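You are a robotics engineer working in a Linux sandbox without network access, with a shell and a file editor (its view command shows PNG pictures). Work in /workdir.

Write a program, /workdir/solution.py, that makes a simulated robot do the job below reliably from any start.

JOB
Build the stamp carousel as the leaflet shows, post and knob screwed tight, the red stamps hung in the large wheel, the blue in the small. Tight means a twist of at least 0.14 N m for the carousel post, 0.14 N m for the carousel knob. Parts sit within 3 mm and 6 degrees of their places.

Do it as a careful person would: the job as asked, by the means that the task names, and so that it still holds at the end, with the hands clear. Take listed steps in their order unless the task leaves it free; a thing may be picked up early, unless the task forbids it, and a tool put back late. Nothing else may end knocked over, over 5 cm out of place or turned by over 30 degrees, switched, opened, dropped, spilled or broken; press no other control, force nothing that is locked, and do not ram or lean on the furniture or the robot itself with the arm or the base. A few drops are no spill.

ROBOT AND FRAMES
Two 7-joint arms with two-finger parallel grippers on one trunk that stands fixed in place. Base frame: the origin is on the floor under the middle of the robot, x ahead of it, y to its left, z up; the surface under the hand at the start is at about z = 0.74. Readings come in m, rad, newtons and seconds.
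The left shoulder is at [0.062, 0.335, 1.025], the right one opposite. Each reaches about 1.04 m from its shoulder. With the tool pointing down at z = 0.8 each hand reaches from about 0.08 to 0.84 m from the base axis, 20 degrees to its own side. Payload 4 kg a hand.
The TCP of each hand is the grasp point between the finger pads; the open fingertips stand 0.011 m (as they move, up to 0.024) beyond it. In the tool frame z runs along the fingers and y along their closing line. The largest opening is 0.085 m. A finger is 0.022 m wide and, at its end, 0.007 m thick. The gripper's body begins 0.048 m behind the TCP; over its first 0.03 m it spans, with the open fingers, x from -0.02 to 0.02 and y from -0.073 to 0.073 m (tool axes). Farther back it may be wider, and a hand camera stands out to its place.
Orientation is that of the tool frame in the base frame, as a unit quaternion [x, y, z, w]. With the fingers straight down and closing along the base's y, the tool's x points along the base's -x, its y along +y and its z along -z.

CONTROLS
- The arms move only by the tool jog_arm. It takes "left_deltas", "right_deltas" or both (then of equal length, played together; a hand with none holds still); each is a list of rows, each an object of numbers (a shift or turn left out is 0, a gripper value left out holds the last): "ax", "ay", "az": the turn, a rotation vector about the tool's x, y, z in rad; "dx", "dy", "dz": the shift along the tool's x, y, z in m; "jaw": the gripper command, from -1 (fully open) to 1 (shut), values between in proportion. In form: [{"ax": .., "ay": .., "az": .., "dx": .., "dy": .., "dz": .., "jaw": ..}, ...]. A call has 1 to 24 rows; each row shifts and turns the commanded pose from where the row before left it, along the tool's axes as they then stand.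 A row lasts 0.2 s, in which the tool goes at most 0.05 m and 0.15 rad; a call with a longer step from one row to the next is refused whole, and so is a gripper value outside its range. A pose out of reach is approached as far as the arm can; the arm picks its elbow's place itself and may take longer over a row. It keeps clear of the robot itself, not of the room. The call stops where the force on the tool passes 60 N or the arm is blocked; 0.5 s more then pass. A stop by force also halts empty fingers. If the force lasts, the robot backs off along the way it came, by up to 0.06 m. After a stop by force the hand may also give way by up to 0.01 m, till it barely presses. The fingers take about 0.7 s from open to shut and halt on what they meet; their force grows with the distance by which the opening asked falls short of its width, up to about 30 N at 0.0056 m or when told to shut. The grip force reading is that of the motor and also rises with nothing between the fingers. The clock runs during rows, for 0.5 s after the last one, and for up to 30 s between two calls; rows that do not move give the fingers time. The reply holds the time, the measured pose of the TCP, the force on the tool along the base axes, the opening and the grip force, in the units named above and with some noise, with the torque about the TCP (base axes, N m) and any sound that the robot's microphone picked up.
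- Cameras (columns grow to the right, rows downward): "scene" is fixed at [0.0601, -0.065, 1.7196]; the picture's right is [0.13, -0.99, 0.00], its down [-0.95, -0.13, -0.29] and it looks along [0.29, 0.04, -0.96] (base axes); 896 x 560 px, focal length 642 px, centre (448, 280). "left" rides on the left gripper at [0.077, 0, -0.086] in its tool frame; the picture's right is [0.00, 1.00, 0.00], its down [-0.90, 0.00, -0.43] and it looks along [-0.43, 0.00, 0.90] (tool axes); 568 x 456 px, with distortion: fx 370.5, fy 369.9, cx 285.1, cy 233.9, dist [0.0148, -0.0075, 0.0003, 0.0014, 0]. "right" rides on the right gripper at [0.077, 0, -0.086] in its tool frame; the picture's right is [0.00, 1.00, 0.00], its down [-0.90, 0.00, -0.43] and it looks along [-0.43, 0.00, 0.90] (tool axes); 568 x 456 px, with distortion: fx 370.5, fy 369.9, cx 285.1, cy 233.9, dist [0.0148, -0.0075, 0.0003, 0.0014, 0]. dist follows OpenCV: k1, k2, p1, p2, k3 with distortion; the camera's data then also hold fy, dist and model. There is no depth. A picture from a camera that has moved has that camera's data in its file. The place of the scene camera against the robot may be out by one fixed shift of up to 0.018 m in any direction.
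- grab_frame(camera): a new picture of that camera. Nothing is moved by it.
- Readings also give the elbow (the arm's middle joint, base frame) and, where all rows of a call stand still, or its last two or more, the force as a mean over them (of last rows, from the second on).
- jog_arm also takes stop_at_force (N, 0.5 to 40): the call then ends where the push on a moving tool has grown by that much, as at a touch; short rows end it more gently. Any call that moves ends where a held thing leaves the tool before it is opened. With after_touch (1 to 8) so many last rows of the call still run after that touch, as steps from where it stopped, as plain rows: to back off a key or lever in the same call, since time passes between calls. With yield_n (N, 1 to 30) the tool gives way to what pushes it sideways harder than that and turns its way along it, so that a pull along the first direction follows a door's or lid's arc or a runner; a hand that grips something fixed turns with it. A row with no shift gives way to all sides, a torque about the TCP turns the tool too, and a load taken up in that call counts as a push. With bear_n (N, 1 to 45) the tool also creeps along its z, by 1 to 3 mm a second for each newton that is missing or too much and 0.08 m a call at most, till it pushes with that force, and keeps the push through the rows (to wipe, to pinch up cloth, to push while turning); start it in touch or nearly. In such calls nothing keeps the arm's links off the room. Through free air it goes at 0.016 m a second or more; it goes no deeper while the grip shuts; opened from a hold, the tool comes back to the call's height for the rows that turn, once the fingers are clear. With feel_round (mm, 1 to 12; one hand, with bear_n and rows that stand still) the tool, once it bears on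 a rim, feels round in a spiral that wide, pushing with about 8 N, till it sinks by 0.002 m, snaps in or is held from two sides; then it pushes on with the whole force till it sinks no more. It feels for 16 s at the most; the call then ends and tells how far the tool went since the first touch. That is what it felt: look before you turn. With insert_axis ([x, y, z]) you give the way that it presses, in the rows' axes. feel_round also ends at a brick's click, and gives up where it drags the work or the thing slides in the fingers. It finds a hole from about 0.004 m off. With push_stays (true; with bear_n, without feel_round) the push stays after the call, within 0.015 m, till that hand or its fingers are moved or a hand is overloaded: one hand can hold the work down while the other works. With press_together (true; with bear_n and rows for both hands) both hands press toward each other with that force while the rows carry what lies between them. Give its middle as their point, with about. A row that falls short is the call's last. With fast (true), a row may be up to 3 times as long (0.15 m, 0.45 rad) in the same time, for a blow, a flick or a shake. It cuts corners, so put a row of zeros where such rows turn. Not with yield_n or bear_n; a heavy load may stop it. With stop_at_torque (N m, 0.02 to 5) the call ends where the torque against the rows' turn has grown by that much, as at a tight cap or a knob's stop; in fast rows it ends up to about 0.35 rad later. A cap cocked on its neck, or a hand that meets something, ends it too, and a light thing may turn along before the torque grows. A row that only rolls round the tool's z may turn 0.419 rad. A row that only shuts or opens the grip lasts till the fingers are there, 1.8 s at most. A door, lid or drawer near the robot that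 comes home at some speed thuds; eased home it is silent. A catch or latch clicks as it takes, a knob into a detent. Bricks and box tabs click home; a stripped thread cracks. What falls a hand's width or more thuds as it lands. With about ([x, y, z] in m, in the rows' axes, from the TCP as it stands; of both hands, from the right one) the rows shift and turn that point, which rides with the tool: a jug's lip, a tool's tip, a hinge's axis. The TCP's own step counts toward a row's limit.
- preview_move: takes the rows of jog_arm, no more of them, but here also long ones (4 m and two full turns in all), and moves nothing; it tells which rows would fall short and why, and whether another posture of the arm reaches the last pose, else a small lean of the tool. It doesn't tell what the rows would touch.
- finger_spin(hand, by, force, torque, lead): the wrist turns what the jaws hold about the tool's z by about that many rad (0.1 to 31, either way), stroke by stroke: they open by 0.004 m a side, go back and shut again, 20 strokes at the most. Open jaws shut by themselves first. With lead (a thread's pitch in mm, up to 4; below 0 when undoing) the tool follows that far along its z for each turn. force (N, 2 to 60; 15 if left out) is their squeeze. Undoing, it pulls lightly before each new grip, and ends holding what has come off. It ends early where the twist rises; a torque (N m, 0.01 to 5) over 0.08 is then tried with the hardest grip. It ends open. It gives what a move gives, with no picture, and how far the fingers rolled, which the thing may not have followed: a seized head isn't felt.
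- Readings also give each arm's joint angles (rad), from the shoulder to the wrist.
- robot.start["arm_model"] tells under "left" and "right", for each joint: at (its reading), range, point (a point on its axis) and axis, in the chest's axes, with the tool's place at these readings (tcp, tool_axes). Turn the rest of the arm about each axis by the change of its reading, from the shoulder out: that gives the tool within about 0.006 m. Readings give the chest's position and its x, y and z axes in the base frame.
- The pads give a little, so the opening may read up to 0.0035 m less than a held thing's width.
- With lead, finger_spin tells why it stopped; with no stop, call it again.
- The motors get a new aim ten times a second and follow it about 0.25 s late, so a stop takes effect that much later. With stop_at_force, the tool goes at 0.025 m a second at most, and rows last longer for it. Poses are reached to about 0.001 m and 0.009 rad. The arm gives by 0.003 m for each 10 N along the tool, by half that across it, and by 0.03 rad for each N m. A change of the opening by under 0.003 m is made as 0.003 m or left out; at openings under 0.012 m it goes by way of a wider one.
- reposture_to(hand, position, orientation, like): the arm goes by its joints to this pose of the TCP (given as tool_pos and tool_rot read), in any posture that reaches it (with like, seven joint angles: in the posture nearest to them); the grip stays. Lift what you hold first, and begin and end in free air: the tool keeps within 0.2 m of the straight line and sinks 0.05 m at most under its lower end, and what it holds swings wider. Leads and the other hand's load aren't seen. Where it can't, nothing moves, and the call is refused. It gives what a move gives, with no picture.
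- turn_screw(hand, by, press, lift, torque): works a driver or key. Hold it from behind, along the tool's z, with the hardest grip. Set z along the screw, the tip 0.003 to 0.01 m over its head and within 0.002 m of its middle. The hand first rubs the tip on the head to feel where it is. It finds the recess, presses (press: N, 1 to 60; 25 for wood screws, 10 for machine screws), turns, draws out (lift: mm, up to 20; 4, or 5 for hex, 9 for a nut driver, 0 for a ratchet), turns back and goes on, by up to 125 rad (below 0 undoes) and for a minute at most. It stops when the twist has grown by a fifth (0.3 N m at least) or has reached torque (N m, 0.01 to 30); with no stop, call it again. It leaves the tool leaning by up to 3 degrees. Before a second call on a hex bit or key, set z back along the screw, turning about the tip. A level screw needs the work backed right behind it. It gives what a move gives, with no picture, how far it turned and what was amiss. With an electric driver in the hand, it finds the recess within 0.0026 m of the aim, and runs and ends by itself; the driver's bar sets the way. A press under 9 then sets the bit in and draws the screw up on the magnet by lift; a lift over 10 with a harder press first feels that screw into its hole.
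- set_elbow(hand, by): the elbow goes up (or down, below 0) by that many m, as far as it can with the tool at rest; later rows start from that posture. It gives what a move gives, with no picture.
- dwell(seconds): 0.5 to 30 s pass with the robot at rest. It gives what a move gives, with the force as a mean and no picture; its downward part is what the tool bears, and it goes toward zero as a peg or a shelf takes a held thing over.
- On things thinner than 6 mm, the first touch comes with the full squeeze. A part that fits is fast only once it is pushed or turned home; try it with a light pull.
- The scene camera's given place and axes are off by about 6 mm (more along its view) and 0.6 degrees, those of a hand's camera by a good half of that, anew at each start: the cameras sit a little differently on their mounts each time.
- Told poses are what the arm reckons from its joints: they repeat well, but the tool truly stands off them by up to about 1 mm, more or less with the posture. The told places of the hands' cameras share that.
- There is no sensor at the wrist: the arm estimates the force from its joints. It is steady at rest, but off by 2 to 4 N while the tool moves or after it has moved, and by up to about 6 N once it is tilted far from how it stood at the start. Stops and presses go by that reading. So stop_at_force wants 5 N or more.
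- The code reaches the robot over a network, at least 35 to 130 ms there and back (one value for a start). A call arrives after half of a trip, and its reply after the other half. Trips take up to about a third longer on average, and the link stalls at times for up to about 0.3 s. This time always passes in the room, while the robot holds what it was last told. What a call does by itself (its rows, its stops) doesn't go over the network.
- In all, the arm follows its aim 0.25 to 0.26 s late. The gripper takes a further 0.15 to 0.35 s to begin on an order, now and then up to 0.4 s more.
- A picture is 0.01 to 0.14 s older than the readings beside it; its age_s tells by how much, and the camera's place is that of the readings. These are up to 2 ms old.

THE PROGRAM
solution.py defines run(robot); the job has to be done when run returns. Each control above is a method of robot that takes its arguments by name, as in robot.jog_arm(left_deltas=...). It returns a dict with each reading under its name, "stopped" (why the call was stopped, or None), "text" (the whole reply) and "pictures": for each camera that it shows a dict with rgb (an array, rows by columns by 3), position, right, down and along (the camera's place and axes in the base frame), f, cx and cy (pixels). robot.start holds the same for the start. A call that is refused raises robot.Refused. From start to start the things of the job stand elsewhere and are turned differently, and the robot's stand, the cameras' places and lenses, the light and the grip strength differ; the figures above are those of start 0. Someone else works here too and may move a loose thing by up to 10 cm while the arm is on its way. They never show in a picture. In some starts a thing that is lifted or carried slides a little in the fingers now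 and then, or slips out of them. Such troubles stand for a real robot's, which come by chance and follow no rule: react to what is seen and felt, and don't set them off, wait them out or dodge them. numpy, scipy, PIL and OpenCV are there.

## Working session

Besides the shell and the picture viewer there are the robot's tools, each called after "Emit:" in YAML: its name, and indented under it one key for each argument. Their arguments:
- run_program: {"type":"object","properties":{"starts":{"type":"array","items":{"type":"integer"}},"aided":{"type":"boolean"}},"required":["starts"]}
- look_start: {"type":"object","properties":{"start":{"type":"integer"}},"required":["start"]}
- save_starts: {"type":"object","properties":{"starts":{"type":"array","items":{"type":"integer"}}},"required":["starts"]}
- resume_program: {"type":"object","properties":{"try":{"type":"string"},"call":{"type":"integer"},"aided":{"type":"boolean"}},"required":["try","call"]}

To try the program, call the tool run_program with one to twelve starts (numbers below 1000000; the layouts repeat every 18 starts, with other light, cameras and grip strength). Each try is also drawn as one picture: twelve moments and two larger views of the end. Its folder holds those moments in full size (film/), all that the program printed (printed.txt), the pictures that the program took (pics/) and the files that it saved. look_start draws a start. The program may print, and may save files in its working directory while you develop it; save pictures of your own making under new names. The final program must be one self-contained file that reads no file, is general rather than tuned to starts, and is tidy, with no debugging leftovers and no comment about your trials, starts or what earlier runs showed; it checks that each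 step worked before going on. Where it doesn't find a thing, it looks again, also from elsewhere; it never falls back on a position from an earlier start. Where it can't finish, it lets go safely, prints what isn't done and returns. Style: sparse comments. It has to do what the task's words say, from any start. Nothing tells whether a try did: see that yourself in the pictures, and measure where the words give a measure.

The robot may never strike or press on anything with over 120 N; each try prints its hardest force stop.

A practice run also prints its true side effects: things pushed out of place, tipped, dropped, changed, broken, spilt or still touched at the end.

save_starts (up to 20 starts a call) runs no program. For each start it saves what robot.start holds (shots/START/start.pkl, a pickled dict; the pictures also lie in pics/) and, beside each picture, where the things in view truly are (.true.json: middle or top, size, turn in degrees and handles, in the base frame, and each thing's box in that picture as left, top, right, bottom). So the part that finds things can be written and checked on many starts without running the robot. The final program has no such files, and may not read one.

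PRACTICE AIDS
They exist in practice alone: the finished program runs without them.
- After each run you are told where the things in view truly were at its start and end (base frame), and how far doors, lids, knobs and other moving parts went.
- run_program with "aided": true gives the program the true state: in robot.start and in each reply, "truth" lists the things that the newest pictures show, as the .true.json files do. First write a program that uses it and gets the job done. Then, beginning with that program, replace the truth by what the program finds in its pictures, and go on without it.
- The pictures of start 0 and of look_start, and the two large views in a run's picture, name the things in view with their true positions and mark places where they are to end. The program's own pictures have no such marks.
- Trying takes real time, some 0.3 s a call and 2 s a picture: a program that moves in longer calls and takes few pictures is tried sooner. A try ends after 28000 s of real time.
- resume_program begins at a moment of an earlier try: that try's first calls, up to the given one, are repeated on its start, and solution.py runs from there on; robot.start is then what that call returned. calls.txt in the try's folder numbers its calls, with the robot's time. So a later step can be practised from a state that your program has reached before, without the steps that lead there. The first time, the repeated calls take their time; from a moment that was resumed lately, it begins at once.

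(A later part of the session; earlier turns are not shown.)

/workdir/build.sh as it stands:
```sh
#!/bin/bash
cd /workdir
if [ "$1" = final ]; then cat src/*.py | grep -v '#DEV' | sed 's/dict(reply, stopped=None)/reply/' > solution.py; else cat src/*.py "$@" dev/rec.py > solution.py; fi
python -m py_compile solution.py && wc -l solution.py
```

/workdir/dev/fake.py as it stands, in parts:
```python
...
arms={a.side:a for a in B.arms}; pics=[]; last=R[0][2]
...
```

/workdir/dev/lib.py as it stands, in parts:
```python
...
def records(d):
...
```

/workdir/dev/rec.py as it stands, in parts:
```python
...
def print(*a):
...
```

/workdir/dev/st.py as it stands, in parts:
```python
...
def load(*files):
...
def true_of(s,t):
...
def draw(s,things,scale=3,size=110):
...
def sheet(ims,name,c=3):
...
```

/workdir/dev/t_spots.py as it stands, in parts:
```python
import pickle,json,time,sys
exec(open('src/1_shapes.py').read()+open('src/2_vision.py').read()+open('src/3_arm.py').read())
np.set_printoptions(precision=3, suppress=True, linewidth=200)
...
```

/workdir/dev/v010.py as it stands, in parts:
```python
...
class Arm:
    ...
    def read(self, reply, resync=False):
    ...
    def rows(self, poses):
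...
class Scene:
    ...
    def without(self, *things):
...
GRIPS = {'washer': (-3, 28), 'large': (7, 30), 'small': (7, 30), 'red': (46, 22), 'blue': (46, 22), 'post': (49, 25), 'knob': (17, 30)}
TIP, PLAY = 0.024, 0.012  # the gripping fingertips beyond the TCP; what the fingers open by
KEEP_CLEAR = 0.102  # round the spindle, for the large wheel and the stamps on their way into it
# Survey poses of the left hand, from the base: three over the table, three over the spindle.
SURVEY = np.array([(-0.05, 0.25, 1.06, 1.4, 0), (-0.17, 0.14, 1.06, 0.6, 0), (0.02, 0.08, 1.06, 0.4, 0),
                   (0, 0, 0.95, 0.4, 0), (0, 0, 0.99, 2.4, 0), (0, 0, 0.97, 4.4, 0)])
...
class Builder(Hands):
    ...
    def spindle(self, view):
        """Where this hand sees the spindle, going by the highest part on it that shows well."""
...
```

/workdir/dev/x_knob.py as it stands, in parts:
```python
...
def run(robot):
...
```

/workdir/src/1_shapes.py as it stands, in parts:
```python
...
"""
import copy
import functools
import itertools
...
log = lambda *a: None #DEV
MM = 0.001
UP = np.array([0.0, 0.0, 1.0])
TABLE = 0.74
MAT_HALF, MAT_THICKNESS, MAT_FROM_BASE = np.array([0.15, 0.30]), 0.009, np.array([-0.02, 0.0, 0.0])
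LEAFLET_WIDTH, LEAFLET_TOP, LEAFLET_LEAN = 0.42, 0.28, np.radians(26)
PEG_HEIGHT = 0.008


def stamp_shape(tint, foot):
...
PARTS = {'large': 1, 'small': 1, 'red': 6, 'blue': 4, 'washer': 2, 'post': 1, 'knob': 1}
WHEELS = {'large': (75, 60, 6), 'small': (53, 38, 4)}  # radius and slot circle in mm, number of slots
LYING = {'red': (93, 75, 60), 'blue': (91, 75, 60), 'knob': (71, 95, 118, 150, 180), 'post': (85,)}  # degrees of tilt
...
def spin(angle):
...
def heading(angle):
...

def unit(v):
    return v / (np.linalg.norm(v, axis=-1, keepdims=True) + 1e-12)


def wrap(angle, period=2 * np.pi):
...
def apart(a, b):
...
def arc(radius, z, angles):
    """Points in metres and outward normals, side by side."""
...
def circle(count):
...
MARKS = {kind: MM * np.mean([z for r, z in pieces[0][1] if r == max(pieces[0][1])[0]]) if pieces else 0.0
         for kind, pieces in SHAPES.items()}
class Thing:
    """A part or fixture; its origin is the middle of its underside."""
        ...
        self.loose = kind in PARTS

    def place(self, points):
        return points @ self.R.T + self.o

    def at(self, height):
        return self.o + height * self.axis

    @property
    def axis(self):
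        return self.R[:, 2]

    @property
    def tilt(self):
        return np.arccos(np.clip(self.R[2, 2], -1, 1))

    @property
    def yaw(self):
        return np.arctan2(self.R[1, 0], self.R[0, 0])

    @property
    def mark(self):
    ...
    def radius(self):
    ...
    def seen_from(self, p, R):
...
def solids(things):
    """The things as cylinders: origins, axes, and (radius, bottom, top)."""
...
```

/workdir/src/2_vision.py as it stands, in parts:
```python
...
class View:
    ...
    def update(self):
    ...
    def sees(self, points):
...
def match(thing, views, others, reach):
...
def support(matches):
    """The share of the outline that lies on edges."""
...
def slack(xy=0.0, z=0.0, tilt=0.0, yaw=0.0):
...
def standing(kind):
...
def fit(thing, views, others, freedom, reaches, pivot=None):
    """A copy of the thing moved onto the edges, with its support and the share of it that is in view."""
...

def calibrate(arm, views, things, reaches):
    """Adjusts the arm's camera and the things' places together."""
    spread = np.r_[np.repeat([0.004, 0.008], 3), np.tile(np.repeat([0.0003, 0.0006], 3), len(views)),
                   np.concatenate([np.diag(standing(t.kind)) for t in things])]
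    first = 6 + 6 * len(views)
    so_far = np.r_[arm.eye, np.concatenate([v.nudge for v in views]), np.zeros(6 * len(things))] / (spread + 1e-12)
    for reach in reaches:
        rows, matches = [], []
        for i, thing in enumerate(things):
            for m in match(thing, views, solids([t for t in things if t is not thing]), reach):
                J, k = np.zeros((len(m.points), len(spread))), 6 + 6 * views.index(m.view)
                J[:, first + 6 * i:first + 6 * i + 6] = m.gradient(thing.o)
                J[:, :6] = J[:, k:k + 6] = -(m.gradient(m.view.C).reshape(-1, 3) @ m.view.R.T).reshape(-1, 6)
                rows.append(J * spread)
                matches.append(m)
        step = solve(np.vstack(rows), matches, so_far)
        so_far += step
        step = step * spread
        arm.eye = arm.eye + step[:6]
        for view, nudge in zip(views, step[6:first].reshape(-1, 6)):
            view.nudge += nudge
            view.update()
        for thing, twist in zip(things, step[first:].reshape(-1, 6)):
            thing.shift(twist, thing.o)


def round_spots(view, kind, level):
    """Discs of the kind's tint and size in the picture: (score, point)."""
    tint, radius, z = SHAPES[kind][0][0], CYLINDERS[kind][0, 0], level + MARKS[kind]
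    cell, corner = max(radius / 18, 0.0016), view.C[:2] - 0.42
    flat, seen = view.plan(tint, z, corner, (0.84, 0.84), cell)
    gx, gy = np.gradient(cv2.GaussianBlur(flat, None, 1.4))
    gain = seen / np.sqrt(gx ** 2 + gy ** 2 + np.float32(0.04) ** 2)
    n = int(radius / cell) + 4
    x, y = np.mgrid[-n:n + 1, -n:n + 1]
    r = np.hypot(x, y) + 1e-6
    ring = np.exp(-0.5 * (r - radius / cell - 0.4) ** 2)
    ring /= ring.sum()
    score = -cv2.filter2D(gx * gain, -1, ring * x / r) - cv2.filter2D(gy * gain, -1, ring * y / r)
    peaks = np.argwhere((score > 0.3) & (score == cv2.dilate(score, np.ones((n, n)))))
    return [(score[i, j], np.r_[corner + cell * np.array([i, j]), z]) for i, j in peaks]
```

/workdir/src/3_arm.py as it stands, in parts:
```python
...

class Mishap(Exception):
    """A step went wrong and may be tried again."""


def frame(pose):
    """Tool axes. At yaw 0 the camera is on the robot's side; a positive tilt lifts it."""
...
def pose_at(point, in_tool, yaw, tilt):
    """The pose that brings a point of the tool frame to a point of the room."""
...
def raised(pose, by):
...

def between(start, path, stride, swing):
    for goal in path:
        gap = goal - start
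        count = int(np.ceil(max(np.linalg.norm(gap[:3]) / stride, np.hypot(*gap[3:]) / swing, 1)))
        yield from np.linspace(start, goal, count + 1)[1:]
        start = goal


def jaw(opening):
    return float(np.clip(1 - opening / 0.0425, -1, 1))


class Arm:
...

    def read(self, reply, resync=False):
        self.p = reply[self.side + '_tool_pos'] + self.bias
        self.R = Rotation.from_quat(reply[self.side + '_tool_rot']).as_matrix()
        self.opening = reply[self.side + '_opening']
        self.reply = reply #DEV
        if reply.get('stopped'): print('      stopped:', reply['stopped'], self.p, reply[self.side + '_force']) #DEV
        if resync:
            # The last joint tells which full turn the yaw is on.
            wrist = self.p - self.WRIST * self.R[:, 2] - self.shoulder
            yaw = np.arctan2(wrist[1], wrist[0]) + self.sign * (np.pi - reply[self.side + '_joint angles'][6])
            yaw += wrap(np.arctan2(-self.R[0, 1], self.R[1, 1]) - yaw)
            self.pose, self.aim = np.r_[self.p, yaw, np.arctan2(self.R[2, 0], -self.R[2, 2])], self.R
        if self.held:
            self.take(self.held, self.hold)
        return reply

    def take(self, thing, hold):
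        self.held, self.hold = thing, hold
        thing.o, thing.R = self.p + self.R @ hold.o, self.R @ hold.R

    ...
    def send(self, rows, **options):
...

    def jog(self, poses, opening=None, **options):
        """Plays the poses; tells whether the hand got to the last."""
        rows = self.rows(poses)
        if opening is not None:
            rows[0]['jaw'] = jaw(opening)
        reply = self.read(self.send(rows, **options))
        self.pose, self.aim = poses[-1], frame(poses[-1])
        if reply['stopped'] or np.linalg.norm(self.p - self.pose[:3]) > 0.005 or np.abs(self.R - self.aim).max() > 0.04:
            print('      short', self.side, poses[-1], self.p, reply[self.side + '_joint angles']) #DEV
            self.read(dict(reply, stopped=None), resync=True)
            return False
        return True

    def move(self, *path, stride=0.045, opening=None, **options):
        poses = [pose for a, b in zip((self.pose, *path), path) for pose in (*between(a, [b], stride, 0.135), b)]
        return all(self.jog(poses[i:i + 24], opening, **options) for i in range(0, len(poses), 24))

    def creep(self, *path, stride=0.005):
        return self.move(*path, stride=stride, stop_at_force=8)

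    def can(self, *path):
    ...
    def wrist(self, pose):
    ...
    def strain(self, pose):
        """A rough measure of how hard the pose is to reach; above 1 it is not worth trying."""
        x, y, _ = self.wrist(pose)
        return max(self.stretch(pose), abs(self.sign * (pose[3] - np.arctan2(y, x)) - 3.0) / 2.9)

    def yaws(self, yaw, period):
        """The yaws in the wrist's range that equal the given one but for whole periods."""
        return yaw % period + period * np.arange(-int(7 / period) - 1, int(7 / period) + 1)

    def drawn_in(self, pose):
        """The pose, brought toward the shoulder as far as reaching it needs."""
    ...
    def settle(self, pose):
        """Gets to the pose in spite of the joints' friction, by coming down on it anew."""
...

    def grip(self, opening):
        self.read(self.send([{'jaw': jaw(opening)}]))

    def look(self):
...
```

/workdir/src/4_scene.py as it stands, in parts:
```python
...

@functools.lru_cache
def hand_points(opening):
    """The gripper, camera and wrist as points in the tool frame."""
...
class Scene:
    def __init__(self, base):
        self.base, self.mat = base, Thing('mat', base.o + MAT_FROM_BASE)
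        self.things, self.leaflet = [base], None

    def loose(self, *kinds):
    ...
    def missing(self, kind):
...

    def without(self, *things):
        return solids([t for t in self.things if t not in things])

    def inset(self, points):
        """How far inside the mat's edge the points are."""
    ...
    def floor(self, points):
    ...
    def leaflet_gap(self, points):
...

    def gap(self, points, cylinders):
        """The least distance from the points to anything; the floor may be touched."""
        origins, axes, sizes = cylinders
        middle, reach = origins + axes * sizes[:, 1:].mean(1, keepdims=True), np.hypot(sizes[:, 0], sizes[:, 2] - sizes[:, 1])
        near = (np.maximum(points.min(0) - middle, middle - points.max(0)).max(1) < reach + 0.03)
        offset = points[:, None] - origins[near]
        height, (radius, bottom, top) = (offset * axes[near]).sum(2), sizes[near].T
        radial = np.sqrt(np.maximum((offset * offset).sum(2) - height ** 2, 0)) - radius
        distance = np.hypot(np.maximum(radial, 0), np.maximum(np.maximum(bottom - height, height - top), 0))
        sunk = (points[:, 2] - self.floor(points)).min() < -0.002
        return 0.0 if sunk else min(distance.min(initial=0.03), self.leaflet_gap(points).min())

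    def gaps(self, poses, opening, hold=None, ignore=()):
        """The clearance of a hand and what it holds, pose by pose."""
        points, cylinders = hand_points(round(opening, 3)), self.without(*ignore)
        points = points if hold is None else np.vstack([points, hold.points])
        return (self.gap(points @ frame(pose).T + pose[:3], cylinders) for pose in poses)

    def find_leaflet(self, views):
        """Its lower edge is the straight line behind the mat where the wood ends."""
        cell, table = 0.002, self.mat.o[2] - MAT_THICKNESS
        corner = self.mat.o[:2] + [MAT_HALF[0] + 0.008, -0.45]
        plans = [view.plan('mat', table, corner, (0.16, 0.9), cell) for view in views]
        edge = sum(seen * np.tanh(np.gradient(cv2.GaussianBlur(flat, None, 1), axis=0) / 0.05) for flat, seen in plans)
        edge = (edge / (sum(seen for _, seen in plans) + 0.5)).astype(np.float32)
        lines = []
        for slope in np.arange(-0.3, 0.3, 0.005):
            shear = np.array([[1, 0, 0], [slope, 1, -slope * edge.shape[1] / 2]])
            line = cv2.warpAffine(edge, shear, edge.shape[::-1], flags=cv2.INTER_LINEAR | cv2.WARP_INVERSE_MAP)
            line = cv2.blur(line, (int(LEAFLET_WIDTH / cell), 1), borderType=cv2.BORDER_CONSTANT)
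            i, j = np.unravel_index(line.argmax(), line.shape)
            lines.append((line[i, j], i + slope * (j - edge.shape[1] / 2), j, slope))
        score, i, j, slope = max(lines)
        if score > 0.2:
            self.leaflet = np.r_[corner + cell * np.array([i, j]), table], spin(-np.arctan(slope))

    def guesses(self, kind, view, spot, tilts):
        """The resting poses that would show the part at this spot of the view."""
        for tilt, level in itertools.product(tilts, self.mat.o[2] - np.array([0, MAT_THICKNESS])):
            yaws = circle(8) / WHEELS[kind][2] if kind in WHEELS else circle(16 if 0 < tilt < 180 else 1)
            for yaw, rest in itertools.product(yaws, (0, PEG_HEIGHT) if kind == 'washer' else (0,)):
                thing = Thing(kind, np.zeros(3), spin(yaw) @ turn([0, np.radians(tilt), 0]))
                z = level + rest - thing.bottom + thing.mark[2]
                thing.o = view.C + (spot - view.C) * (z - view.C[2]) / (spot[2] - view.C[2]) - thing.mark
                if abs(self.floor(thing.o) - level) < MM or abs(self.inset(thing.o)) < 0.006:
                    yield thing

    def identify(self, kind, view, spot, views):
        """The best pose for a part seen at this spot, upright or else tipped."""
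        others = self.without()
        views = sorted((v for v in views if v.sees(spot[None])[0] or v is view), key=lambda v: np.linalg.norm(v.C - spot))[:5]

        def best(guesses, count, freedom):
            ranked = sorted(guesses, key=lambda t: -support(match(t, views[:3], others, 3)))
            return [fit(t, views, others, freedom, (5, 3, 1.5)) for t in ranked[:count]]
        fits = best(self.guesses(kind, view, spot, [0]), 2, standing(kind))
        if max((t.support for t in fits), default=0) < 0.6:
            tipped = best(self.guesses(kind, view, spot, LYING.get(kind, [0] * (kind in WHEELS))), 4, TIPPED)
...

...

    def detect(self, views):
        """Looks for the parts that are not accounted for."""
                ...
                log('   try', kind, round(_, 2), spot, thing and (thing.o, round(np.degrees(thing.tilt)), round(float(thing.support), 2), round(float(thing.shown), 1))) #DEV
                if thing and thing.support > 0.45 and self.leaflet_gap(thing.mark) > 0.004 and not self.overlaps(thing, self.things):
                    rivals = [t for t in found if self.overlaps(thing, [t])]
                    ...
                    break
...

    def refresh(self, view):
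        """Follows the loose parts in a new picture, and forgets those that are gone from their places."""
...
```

```bash
cd /workdir; head -20 runs/011_start3/printed.txt; ls runs/011_start3 runs/011_start3/film
```

```text
spin 730 z 1.0049 Tz 0.03 q7 0.435 12.566  ([0.523, 0.06, 0.982], 22.0) 89.0 []
spin 790 z 1.0032 Tz -0.04 q7 0.44 12.566  ([0.523, 0.06, 0.979], 22.0) 89.0 []
spin 859 z 1.0028 Tz 0.1 q7 0.337 12.235 the twist at the wrist rose to the torque ask ([0.524, 0.06, 0.977], 26.0) 89.0 []
shut 861 z 1.0029 Tz 0.12 q7 0.337 None  ([0.524, 0.06, 0.977], 26.0) 89.0 []
rest 862 z 1.0029 Tz 0.14 q7 0.337 None  ([0.524, 0.06, 0.977], 26.0) 89.0 []
undo 863 z 1.0029 Tz 0.12 q7 0.337 None  ([0.524, 0.06, 0.977], 26.0) 89.0 []
undo 864 z 1.0029 Tz -0.11 q7 0.332 None  ([0.524, 0.06, 0.977], 26.0) 89.0 []
undo 865 z 1.0029 Tz -0.19 q7 0.321 None  ([0.524, 0.06, 0.977], 27.0) 89.0 []
undo 865 z 1.0029 Tz -0.15 q7 0.318 None  ([0.524, 0.06, 0.977], 27.0) 89.0 []
undo 866 z 1.0029 Tz -0.13 q7 0.312 None  ([0.524, 0.06, 0.977], 27.0) 89.0 []
undo 867 z 1.0029 Tz -0.11 q7 0.3 None  ([0.524, 0.06, 0.977], 28.0) 89.0 []
undo 868 z 1.0029 Tz -0.13 q7 0.297 None  ([0.524, 0.06, 0.977], 28.0) 89.0 []
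undo 868 z 1.0029 Tz -0.17 q7 0.284 None  ([0.524, 0.06, 0.977], 28.0) 89.0 []
undo 869 z 1.0029 Tz -0.19 q7 0.281 None  ([0.524, 0.06, 0.977], 28.0) 89.0 []
undo 870 z 1.0029 Tz -0.16 q7 0.271 None  ([0.524, 0.06, 0.977], 29.0) 89.0 []
do 871 z 1.0029 Tz 0.01 q7 0.271 None  ([0.524, 0.06, 0.977], 29.0) 89.0 []
do 872 z 1.0029 Tz 0.14 q7 0.276 None  ([0.524, 0.06, 0.977], 29.0) 89.0 []
do 872 z 1.0029 Tz 0.21 q7 0.278 None  ([0.524, 0.06, 0.977], 28.0) 89.0 []
do 873 z 1.0029 Tz 0.22 q7 0.288 None  ([0.524, 0.06, 0.977], 28.0) 89.0 []
do 874 z 1.0029 Tz 0.23 q7 0.291 None  ([0.524, 0.06, 0.977], 28.0) 89.0 []
runs/011_start3:
calls.txt
film
film.png
pics
printed.txt
solution.py

runs/011_start3/film:
00_0s.png
01_31s.png
02_65s.png
03_103s.png
04_133s.png
05_168s.png
06_211s.png
07_261s.png
08_330s.png
09_556s.png
10_730s.png
11_940s.png
```

View /workdir/runs/011_start3/film.png

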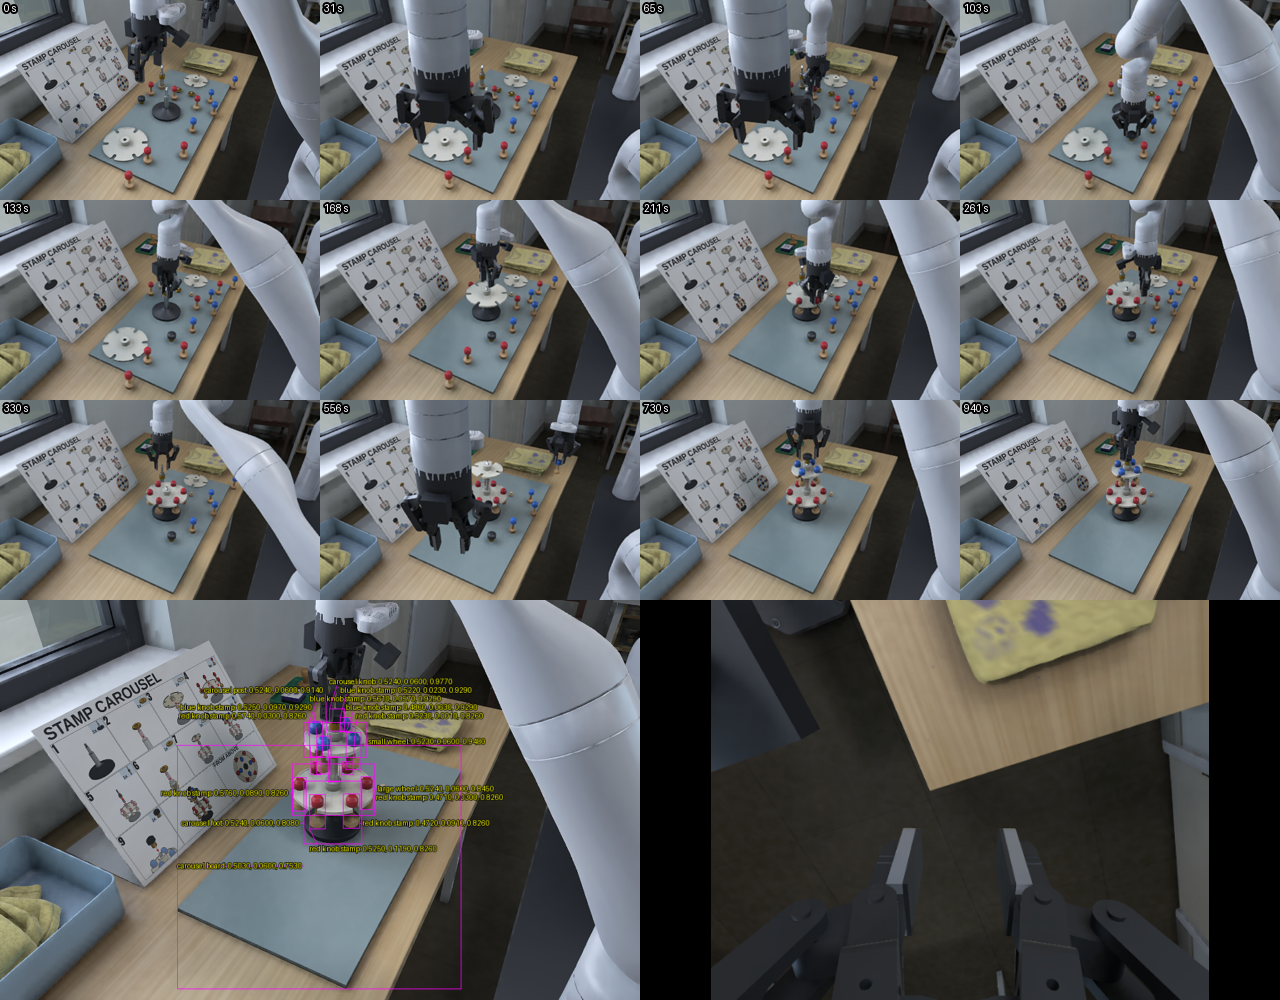

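```bash
cd /workdir && cat > /tmp/t.py <<'E'
exec(open('dev/lib.py').read())
R=records('runs/010_start3'); last=None; rows=[]
for i,(n,k,r) in enumerate(R):
    if n=='jog_arm' and 'left_deltas' in k:
        q=r['left_joint angles'][6]
        az=k['left_deltas'][-1].get('az',0); tot=sum(x.get('az',0) for x in k['left_deltas'])
        if last is not None: rows.append((q-last,r['left_torque'][2]))
        last=q
a=np.array(rows)
for lo,hi in((-9,-.1),(-.1,-.002),(-.002,.002),(.002,.1),(.1,9)):
    m=(a[:,0]>lo)&(a[:,0]<=hi); print(lo,hi,m.sum(),a[m,1].mean().round(3),a[m,1].std().round(3))
print([ (i,r['text'][-900:]) for i,(n,k,r) in enumerate(R) if n=='finger_spin'][1][1])
E
python /tmp/t.py
```

```text
-9 -0.1 30 0.069 0.059
-0.1 -0.002 90 0.113 0.059
-0.002 0.002 70 0.114 0.062
0.002 0.1 88 0.02 0.071
0.1 9 24 0.052 0.057
time: 474.5
left_tool_pos: [0.5234, 0.0601, 0.9263]
left_tool_rot: [0.913, -0.407, -0.016, -0.006]
left_force: [0.5, 0.1, 0.2]
left_mean force: [0.4, 0.05, 0.26]
left_torque: [-0.08, 0.09, 0.15]
left_opening: 0.0376
left_grasp_force: 0.0
left_joint angles: [0.431, 0.667, -0.178, 1.311, 0.126, 1.206, 0.218]
left_elbow: [0.298, 0.2269, 1.356]
right_tool_pos: [0.3792, -0.5002, 1.0798]
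right_tool_rot: [0.815, 0.58, 0.0, -0.003]
right_force: [-0.2, 0.0, -1.2]
right_mean force: [-0.22, -0.01, -1.23]
right_torque: [0.02, -0.16, 0.13]
right_opening: 0.0316
right_grasp_force: 0.0
right_joint angles: [-0.731, 0.14, -0.276, 1.606, 0.037, 1.407, 1.689]
right_elbow: [0.099, -0.372, 1.442]
chest position: [-0.0, -0.0, 1.0247]
chest axes: [[1.0, 0.0, 0.0], [0.0, 1.0, 0.0], [0.0, 0.0, 1.0]]
fingers rolled: 12.217
strokes: 7
stopped: the twist at the wrist rose to the torque asked for
```

```bash
cd /workdir && cat > dev/t_hold2.py <<'E'
exec(open('dev/st.py').read())
ims=[]
for s in load('dev/st010a.pkl','dev/st010b.pkl'):
    if s.what!='hold' or (s.run[-1],s.call) not in [('2',323),('2',212),('2',356),('2',228),('7',68),('3',361)]: continue
    t=s.things[s.held]; tr=true_of(s,t)
    x,y,z=s.arm.R.T; still=np.zeros(3); fs=[]
    for zs in (0.0001,0.003):
        fr=np.array([np.r_[0.0002*x,still],np.r_[0.0007*y,still],np.r_[zs*UP,still]]).T
        f=fit(t,[s.view],s.scene.without(t),fr,(5,3,1.5,1)); fs.append(f)
        print(s.run[-1],s.call,t.kind,((f.o-t.o)@s.arm.R*1000).round(1),round(float(f.support),2))
    ims.append(draw(s,fs,scale=2,size=140))
sheet(ims,'a')
E
python dev/t_hold2.py
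```

```text
3 361 knob [0.4 0.6 0. ] 0.81
3 361 knob [0.4 0.6 0.1] 0.8
7 68 washer [ 0.5 -1.4  0.1] 0.8
7 68 washer [ 0.2 -1.4  0.5] 0.8
2 212 red [ 0.  -0.8  0. ] 0.24
2 212 red [ 0.  -0.8  5. ] 0.79
2 228 post [ 0.1 -1.4  0. ] 0.71
2 228 post [-0.  -1.4  0.3] 0.7
2 323 blue [0.5 1.1 0.1] 0.5
2 323 blue [0.  0.8 2.9] 0.65
2 356 knob [ 1.1 -1.3  0.2] 0.72
2 356 knob [ 0.2 -1.2  1.4] 0.66
```

View /workdir/view/a.png

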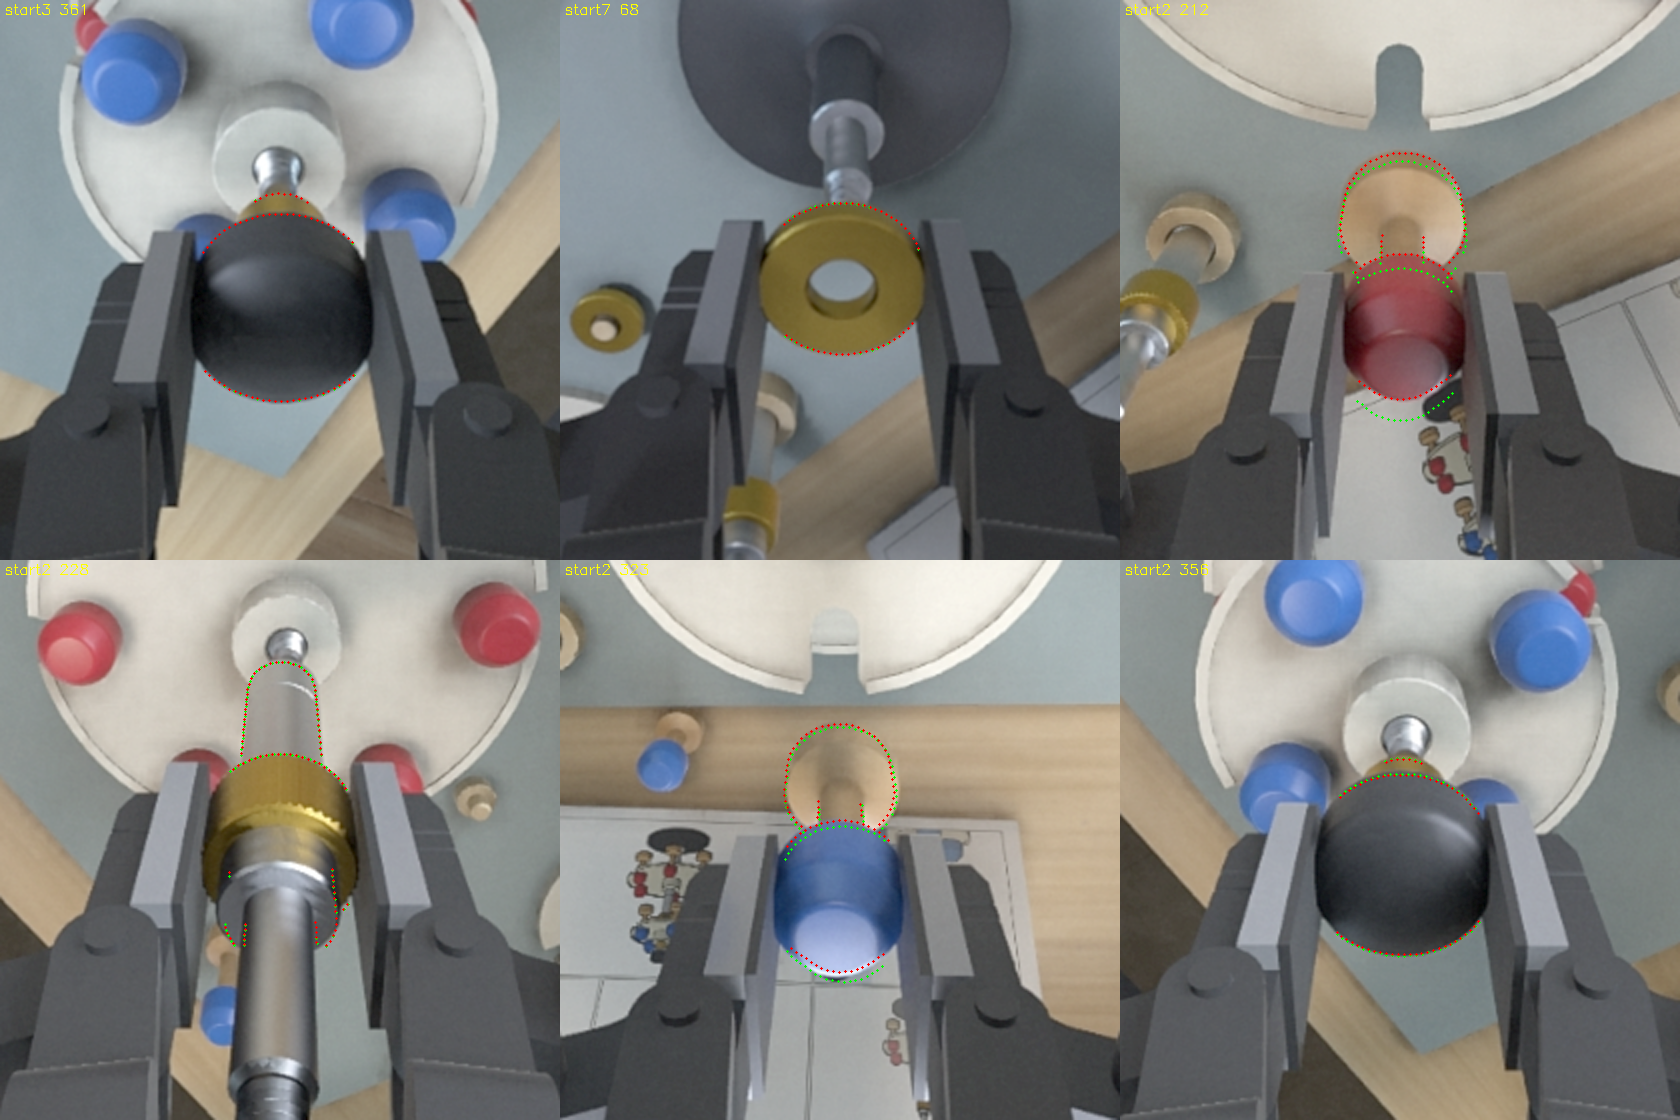

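```bash
cd /workdir && python - <<'E'
import re
def sub(f, a, b, n=1):
    s = open(f).read(); assert s.count(a) >= 1, (f, a); open(f, 'w').write(s.replace(a, b) if n == 0 else s.replace(a, b, n))

sub('src/1_shapes.py', "import copy\n", "import contextlib\nimport copy\n")
sub('src/1_shapes.py', "def unit(v):", "def bearing(v):\n    return np.arctan2(v[1], v[0])\n\n\ndef unit(v):")
sub('src/1_shapes.py', "        return np.arctan2(self.R[1, 0], self.R[0, 0])", "        return bearing(self.R[:, 0])")
sub('src/1_shapes.py', "    @property\n    def radius(self):", "    @property\n    def top(self):\n        return self.points[:, 2].max()\n\n    @property\n    def radius(self):")

f = 'src/3_arm.py'
s = open(f).read()
a, b = s.index("    def read(self, reply"), s.index("    def take(self")
s = s[:a] + '''    def read(self, reply, resync=False):
        self.p = reply[self.side + '_tool_pos'] + self.bias
        self.R = Rotation.from_quat(reply[self.side + '_tool_rot']).as_matrix()
        self.opening = reply[self.side + '_opening']
        self.reply = reply #DEV
        if resync:
            # The last joint tells which full turn the yaw is on.
            yaw = bearing(self.p - self.WRIST * self.R[:, 2] - self.shoulder) + self.sign * (np.pi - reply[self.side + '_joint angles'][6])
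            yaw += wrap(bearing(self.R[:, 1]) - np.pi / 2 - yaw)
            self.pose, self.aim = np.r_[self.p, yaw, np.arctan2(self.R[2, 0], -self.R[2, 2])], self.R
        if self.held:
            self.take(self.held, self.hold)
        return reply

    @property
    def dropped(self):
        return self.held is not None and self.opening < 0.006

''' + s[b:]
a, b = s.index("    def jog(self"), s.index("    def move(self")
s = s[:a] + '''    def jog(self, poses, opening=None, **options):
        """Plays the poses; tells whether the hand got to the last."""
        rows = self.rows(poses)
        if opening is not None:
            rows[0]['jaw'] = jaw(opening)
        reply = self.read(self.send(rows, **options))
        self.pose, self.aim = poses[-1], frame(poses[-1])
        miss = np.linalg.norm(self.p - self.pose[:3])
        arrived = not reply['stopped'] and miss < 0.005 and np.abs(self.R - self.aim).max() < 0.04
        if 'left the tool' in (reply['stopped'] or ''):
            reply = self.robot.dwell(seconds=2)
        if not arrived or (miss > 0.002 and not options):
            log('      short', self.side, poses[-1], (self.p - self.pose[:3]) * 1000, reply[self.side + '_force'], (reply['stopped'] or '')[:75]) #DEV
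            self.read(reply, resync=True)
        if self.dropped:
            raise Mishap('the %s slipped out of the fingers' % NAMES[self.held.kind])
        return arrived

''' + s[b:]
s = s.replace('''        x, y, _ = self.wrist(pose)
        return max(self.stretch(pose), abs(self.sign * (pose[3] - np.arctan2(y, x)) - 3.0) / 2.9)

    def yaws(self, yaw, period):
        """The yaws in the wrist's range that equal the given one but for whole periods."""
        return yaw % period + period * np.arange(-int(7 / period) - 1, int(7 / period) + 1)
''', '''        return max(self.stretch(pose), abs(self.sign * (pose[3] - bearing(self.wrist(pose))) - 3.0) / 2.9)
''')
s = s.replace('''def jaw(opening):''', '''def yaws_like(yaw, period):
    """All yaws that a wrist might have which equal the given one but for whole periods."""
    return yaw % period + period * np.arange(-int(7 / period) - 1, int(7 / period) + 1)


def jaw(opening):''')
s = s.replace('''def between(''', '''def level(pose, z):
    return raised(pose, z - pose[2])


def between(''')
s = s.replace('''    def grip(self, opening):''', '''    def feel(self, radius):
        """Bears down and feels round for a hole, then eases off sideways."""
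        self.read(self.send([{}], bear_n=8, feel_round=radius), resync=True)
        log('   felt', self.p, self.reply[self.side + '_force']) #DEV
        self.read(self.send([{}] * 5, yield_n=3), resync=True)
        log('   eased', self.p, self.reply[self.side + '_force']) #DEV

    def twist(self, angle, torque):
        """Turns what is between the fingers; gives the angle rolled and whether the torque was reached."""
        reply = self.robot.finger_spin(hand=self.side, by=angle, force=15, torque=torque, lead=np.sign(angle) * PITCH)
        self.read(reply, resync=True)
        log('   spun', reply.get('fingers rolled'), reply.get('strokes'), self.p, self.opening, reply['stopped']) #DEV
        return abs(reply['fingers rolled']), 'twist' in (reply['stopped'] or '')

    def grip(self, opening):''')
open(f, 'w').write(s)

sub('src/1_shapes.py', "PEG_HEIGHT = 0.008\n", "PEG_HEIGHT = 0.008\nPITCH = 1.25  # of the threads, in mm a turn\n")
sub('src/1_shapes.py', "WHEELS = {", """NAMES = {'large': 'large wheel', 'small': 'small wheel', 'red': 'red stamp', 'blue': 'blue stamp', 'washer': 'washer',
         'post': 'post', 'knob': 'knob'}
WHEELS = {""")
sub('src/2_vision.py', "def round_spots(view, kind, level):", "def round_spots(view, kind, ground):")
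sub('src/2_vision.py', "level + MARKS[kind]", "ground + MARKS[kind]")
sub('src/2_vision.py', "def calibrate(", '''def refit(thing, views, others, shifts=()):
    """Like fit, for a part that rests as before; it also tries from the given shifts and, for a wheel, turned."""
    turns = np.arange(-4, 4) * np.pi / 4 / WHEELS[thing.kind][2] if thing.kind in WHEELS else [0]
    freedom = slack(xy=0.002, yaw=0.08 * (thing.kind in WHEELS or thing.tilt > 0.25))
    best = fit(thing, views, others, freedom, (3, 2, 1.2))
    for shift, angle in itertools.product(shifts, turns):
        if best.support > 0.62:
            break
        start = copy.copy(thing)
        start.shift(np.r_[shift[:2], 0, 0, 0, angle], thing.mark)
        best = max(best, fit(start, views, others, freedom, (5, 3, 1.2)), key=lambda t: t.support)
    return best


def nearest_views(views, point, count):
    return sorted(views, key=lambda v: np.linalg.norm(v.C - point) + (not v.sees(point[None])[0]))[:count]


def calibrate(''')

f = 'src/4_scene.py'
sub(f, "self.things, self.leaflet = [base], None", "self.things, self.leaflet, self.lost_at = [base], None, None")
sub(f, "    def without(self", '''    def forget(self, thing):
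        self.things.remove(thing)
        self.lost_at = thing.mark

    def without(self''')
s = open(f).read()
a, b = s.index("    def gap(self"), s.index("    def find_leaflet")
s = s[:a] + '''    def gap(self, points, cylinders):
        """The least distance from the points to any thing, up to 3 cm."""
        origins, axes, sizes = cylinders
        middle, reach = origins + axes * sizes[:, 1:].mean(1, keepdims=True), np.hypot(sizes[:, 0], sizes[:, 2] - sizes[:, 1])
        near = np.maximum(points.min(0) - middle, middle - points.max(0)).max(1) < reach + 0.03
        offset = points[:, None] - origins[near]
        height, (radius, bottom, top) = (offset * axes[near]).sum(2), sizes[near].T
        radial = np.sqrt(np.maximum((offset * offset).sum(2) - height ** 2, 0)) - radius
        distance = np.hypot(np.maximum(radial, 0), np.maximum(np.maximum(bottom - height, height - top), 0))
        return min(distance.min(initial=0.03), self.leaflet_gap(points).min())

    def gaps(self, poses, opening, hold=None, ignore=(), height=-0.002):
        """The clearance of a hand and what it holds, pose by pose; none if they are not that high over the floor."""
        shape, cylinders = hand_points(round(opening, 3)), self.without(*ignore)
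        shape = shape if hold is None else np.vstack([shape, hold.points])
        for pose in poses:
            points = shape @ frame(pose).T + pose[:3]
            yield self.gap(points, cylinders) if (points[:, 2] - self.floor(points)).min() > height else 0.0

    def off_floor(self, pose):
        """The pose, raised as far as the fingertips need to stay off the floor."""
        tips = pose[:3] + TIP * frame(pose)[:, 2]
        return raised(pose, max(0.0, self.floor(tips) + 0.0012 + 0.011 * abs(np.sin(pose[4])) - tips[2]))

''' + s[b:]
s = s.replace("for tilt, level in itertools.product(tilts", "for tilt, ground in itertools.product(tilts").replace("z = level + rest", "z = ground + rest").replace("abs(self.floor(thing.o) - level)", "abs(self.floor(thing.o) - ground)")
s = s.replace("""        others = self.without()
        views = sorted((v for v in views if v.sees(spot[None])[0] or v is view), key=lambda v: np.linalg.norm(v.C - spot))[:5]
""", """        others, views = self.without(), nearest_views(views, spot, 5)
""")
s = s.replace("def detect(self, views):", "def detect(self, views, least=0.45):").replace("thing.support > 0.45 and", "thing.support > least and")
a = s.index("    def refresh(self")
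s = s[:a] + '''    def refresh(self, views):
        """Follows loose parts that have shifted and forgets those that are gone; tells whether all are still there."""
        count = len(self.things)
        for thing in self.loose():
            near, others = nearest_views(views, thing.mark, 3), self.without(thing)
            matches = match(thing, near, others, 2.5)
            if sum(m.shown for m in matches) > 0.7 and support(matches) < 0.4:
                seen = refit(thing, near, others, AROUND)
                log('   refresh', thing.kind, thing.o, (seen.o - thing.o) * 1000, round(support(matches), 2), round(seen.support, 2), round(seen.shown, 2)) #DEV
                if seen.support > 0.55:
                    thing.o, thing.R = seen.o, seen.R
                elif seen.support < 0.33:
                    self.forget(thing)
        return len(self.things) == count
'''
s = s.replace("@functools.lru_cache\n", "AROUND = [0.005 * heading(a) for a in circle(5)]\n\n\n@functools.lru_cache\n")
open(f, 'w').write(s)
sub('src/3_arm.py', "class Mishap(Exception):", "TIP, PLAY = 0.024, 0.012  # the gripping fingertips beyond the TCP; what the fingers open by\n\n\nclass Mishap(Exception):")
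E
cat > src/5_job.py <<'E'


# ---------------------------------------------------------------- handling

class Unfinished(Exception):
    """The job cannot be carried on."""


# Where the fingertips come on the upright part, and its width there (mm).
GRIPS = {'washer': (-3, 28), 'large': (7, 30), 'small': (7, 30), 'red': (46, 22), 'blue': (46, 22), 'post': (49, 25), 'knob': (17, 30)}
PAD = np.array([0, 0, TIP - 0.007])
KEEP_CLEAR, ORBIT = 0.102, 0.13  # radii round the spindle: where no loose part may be, and where parts are carried
# Poses of the left hand for pictures, from the base: over the table, over the spindle, and farther out.
SURVEY = np.array([(-0.05, 0.25, 1.06, 1.4, 0), (-0.17, 0.14, 1.06, 0.6, 0), (0.02, 0.08, 1.06, 0.4, 0),
                   (0, 0, 0.95, 0.4, 0), (0, 0, 0.99, 2.4, 0), (0, 0, 0.97, 4.4, 0)])
OUTSKIRTS = np.array([(-0.12, 0.42, 1.04, 1.6, 0), (0.06, 0.36, 1.04, 0.8, 0), (0.08, 0.16, 0.98, 0.6, 0),
                      (-0.04, 0.13, 0.92, 4.4, 0), (-0.15, 0.03, 0.92, 3.0, 0), (-0.2, 0.22, 0.98, 2.4, 0)])


def lean(hold):
    """The tool's tilt at which the held part is upright."""
    return np.arctan2(hold.axis[0], -hold.axis[2])


class Hands:
    """Looks for parts, picks them up and sets them down."""

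    def __init__(self, robot):
        self.robot, self.scene = robot, None
        self.arms = [Arm(robot, 'left'), Arm(robot, 'right')]
        self.arm = self.arms[0]

    def other(self, arm):
        return self.arms[arm is self.arms[0]]

    def orbit(self, start, goal):
        """Waypoints that bring a part up to the carousel and round it, so that it is lifted late and never passes over it."""
        centre = self.scene.base.o
        begin = bearing(start[:3] - centre)
        sweep = wrap(bearing(goal[:3] - centre) - begin) * (apart(goal, centre) > 0.03)
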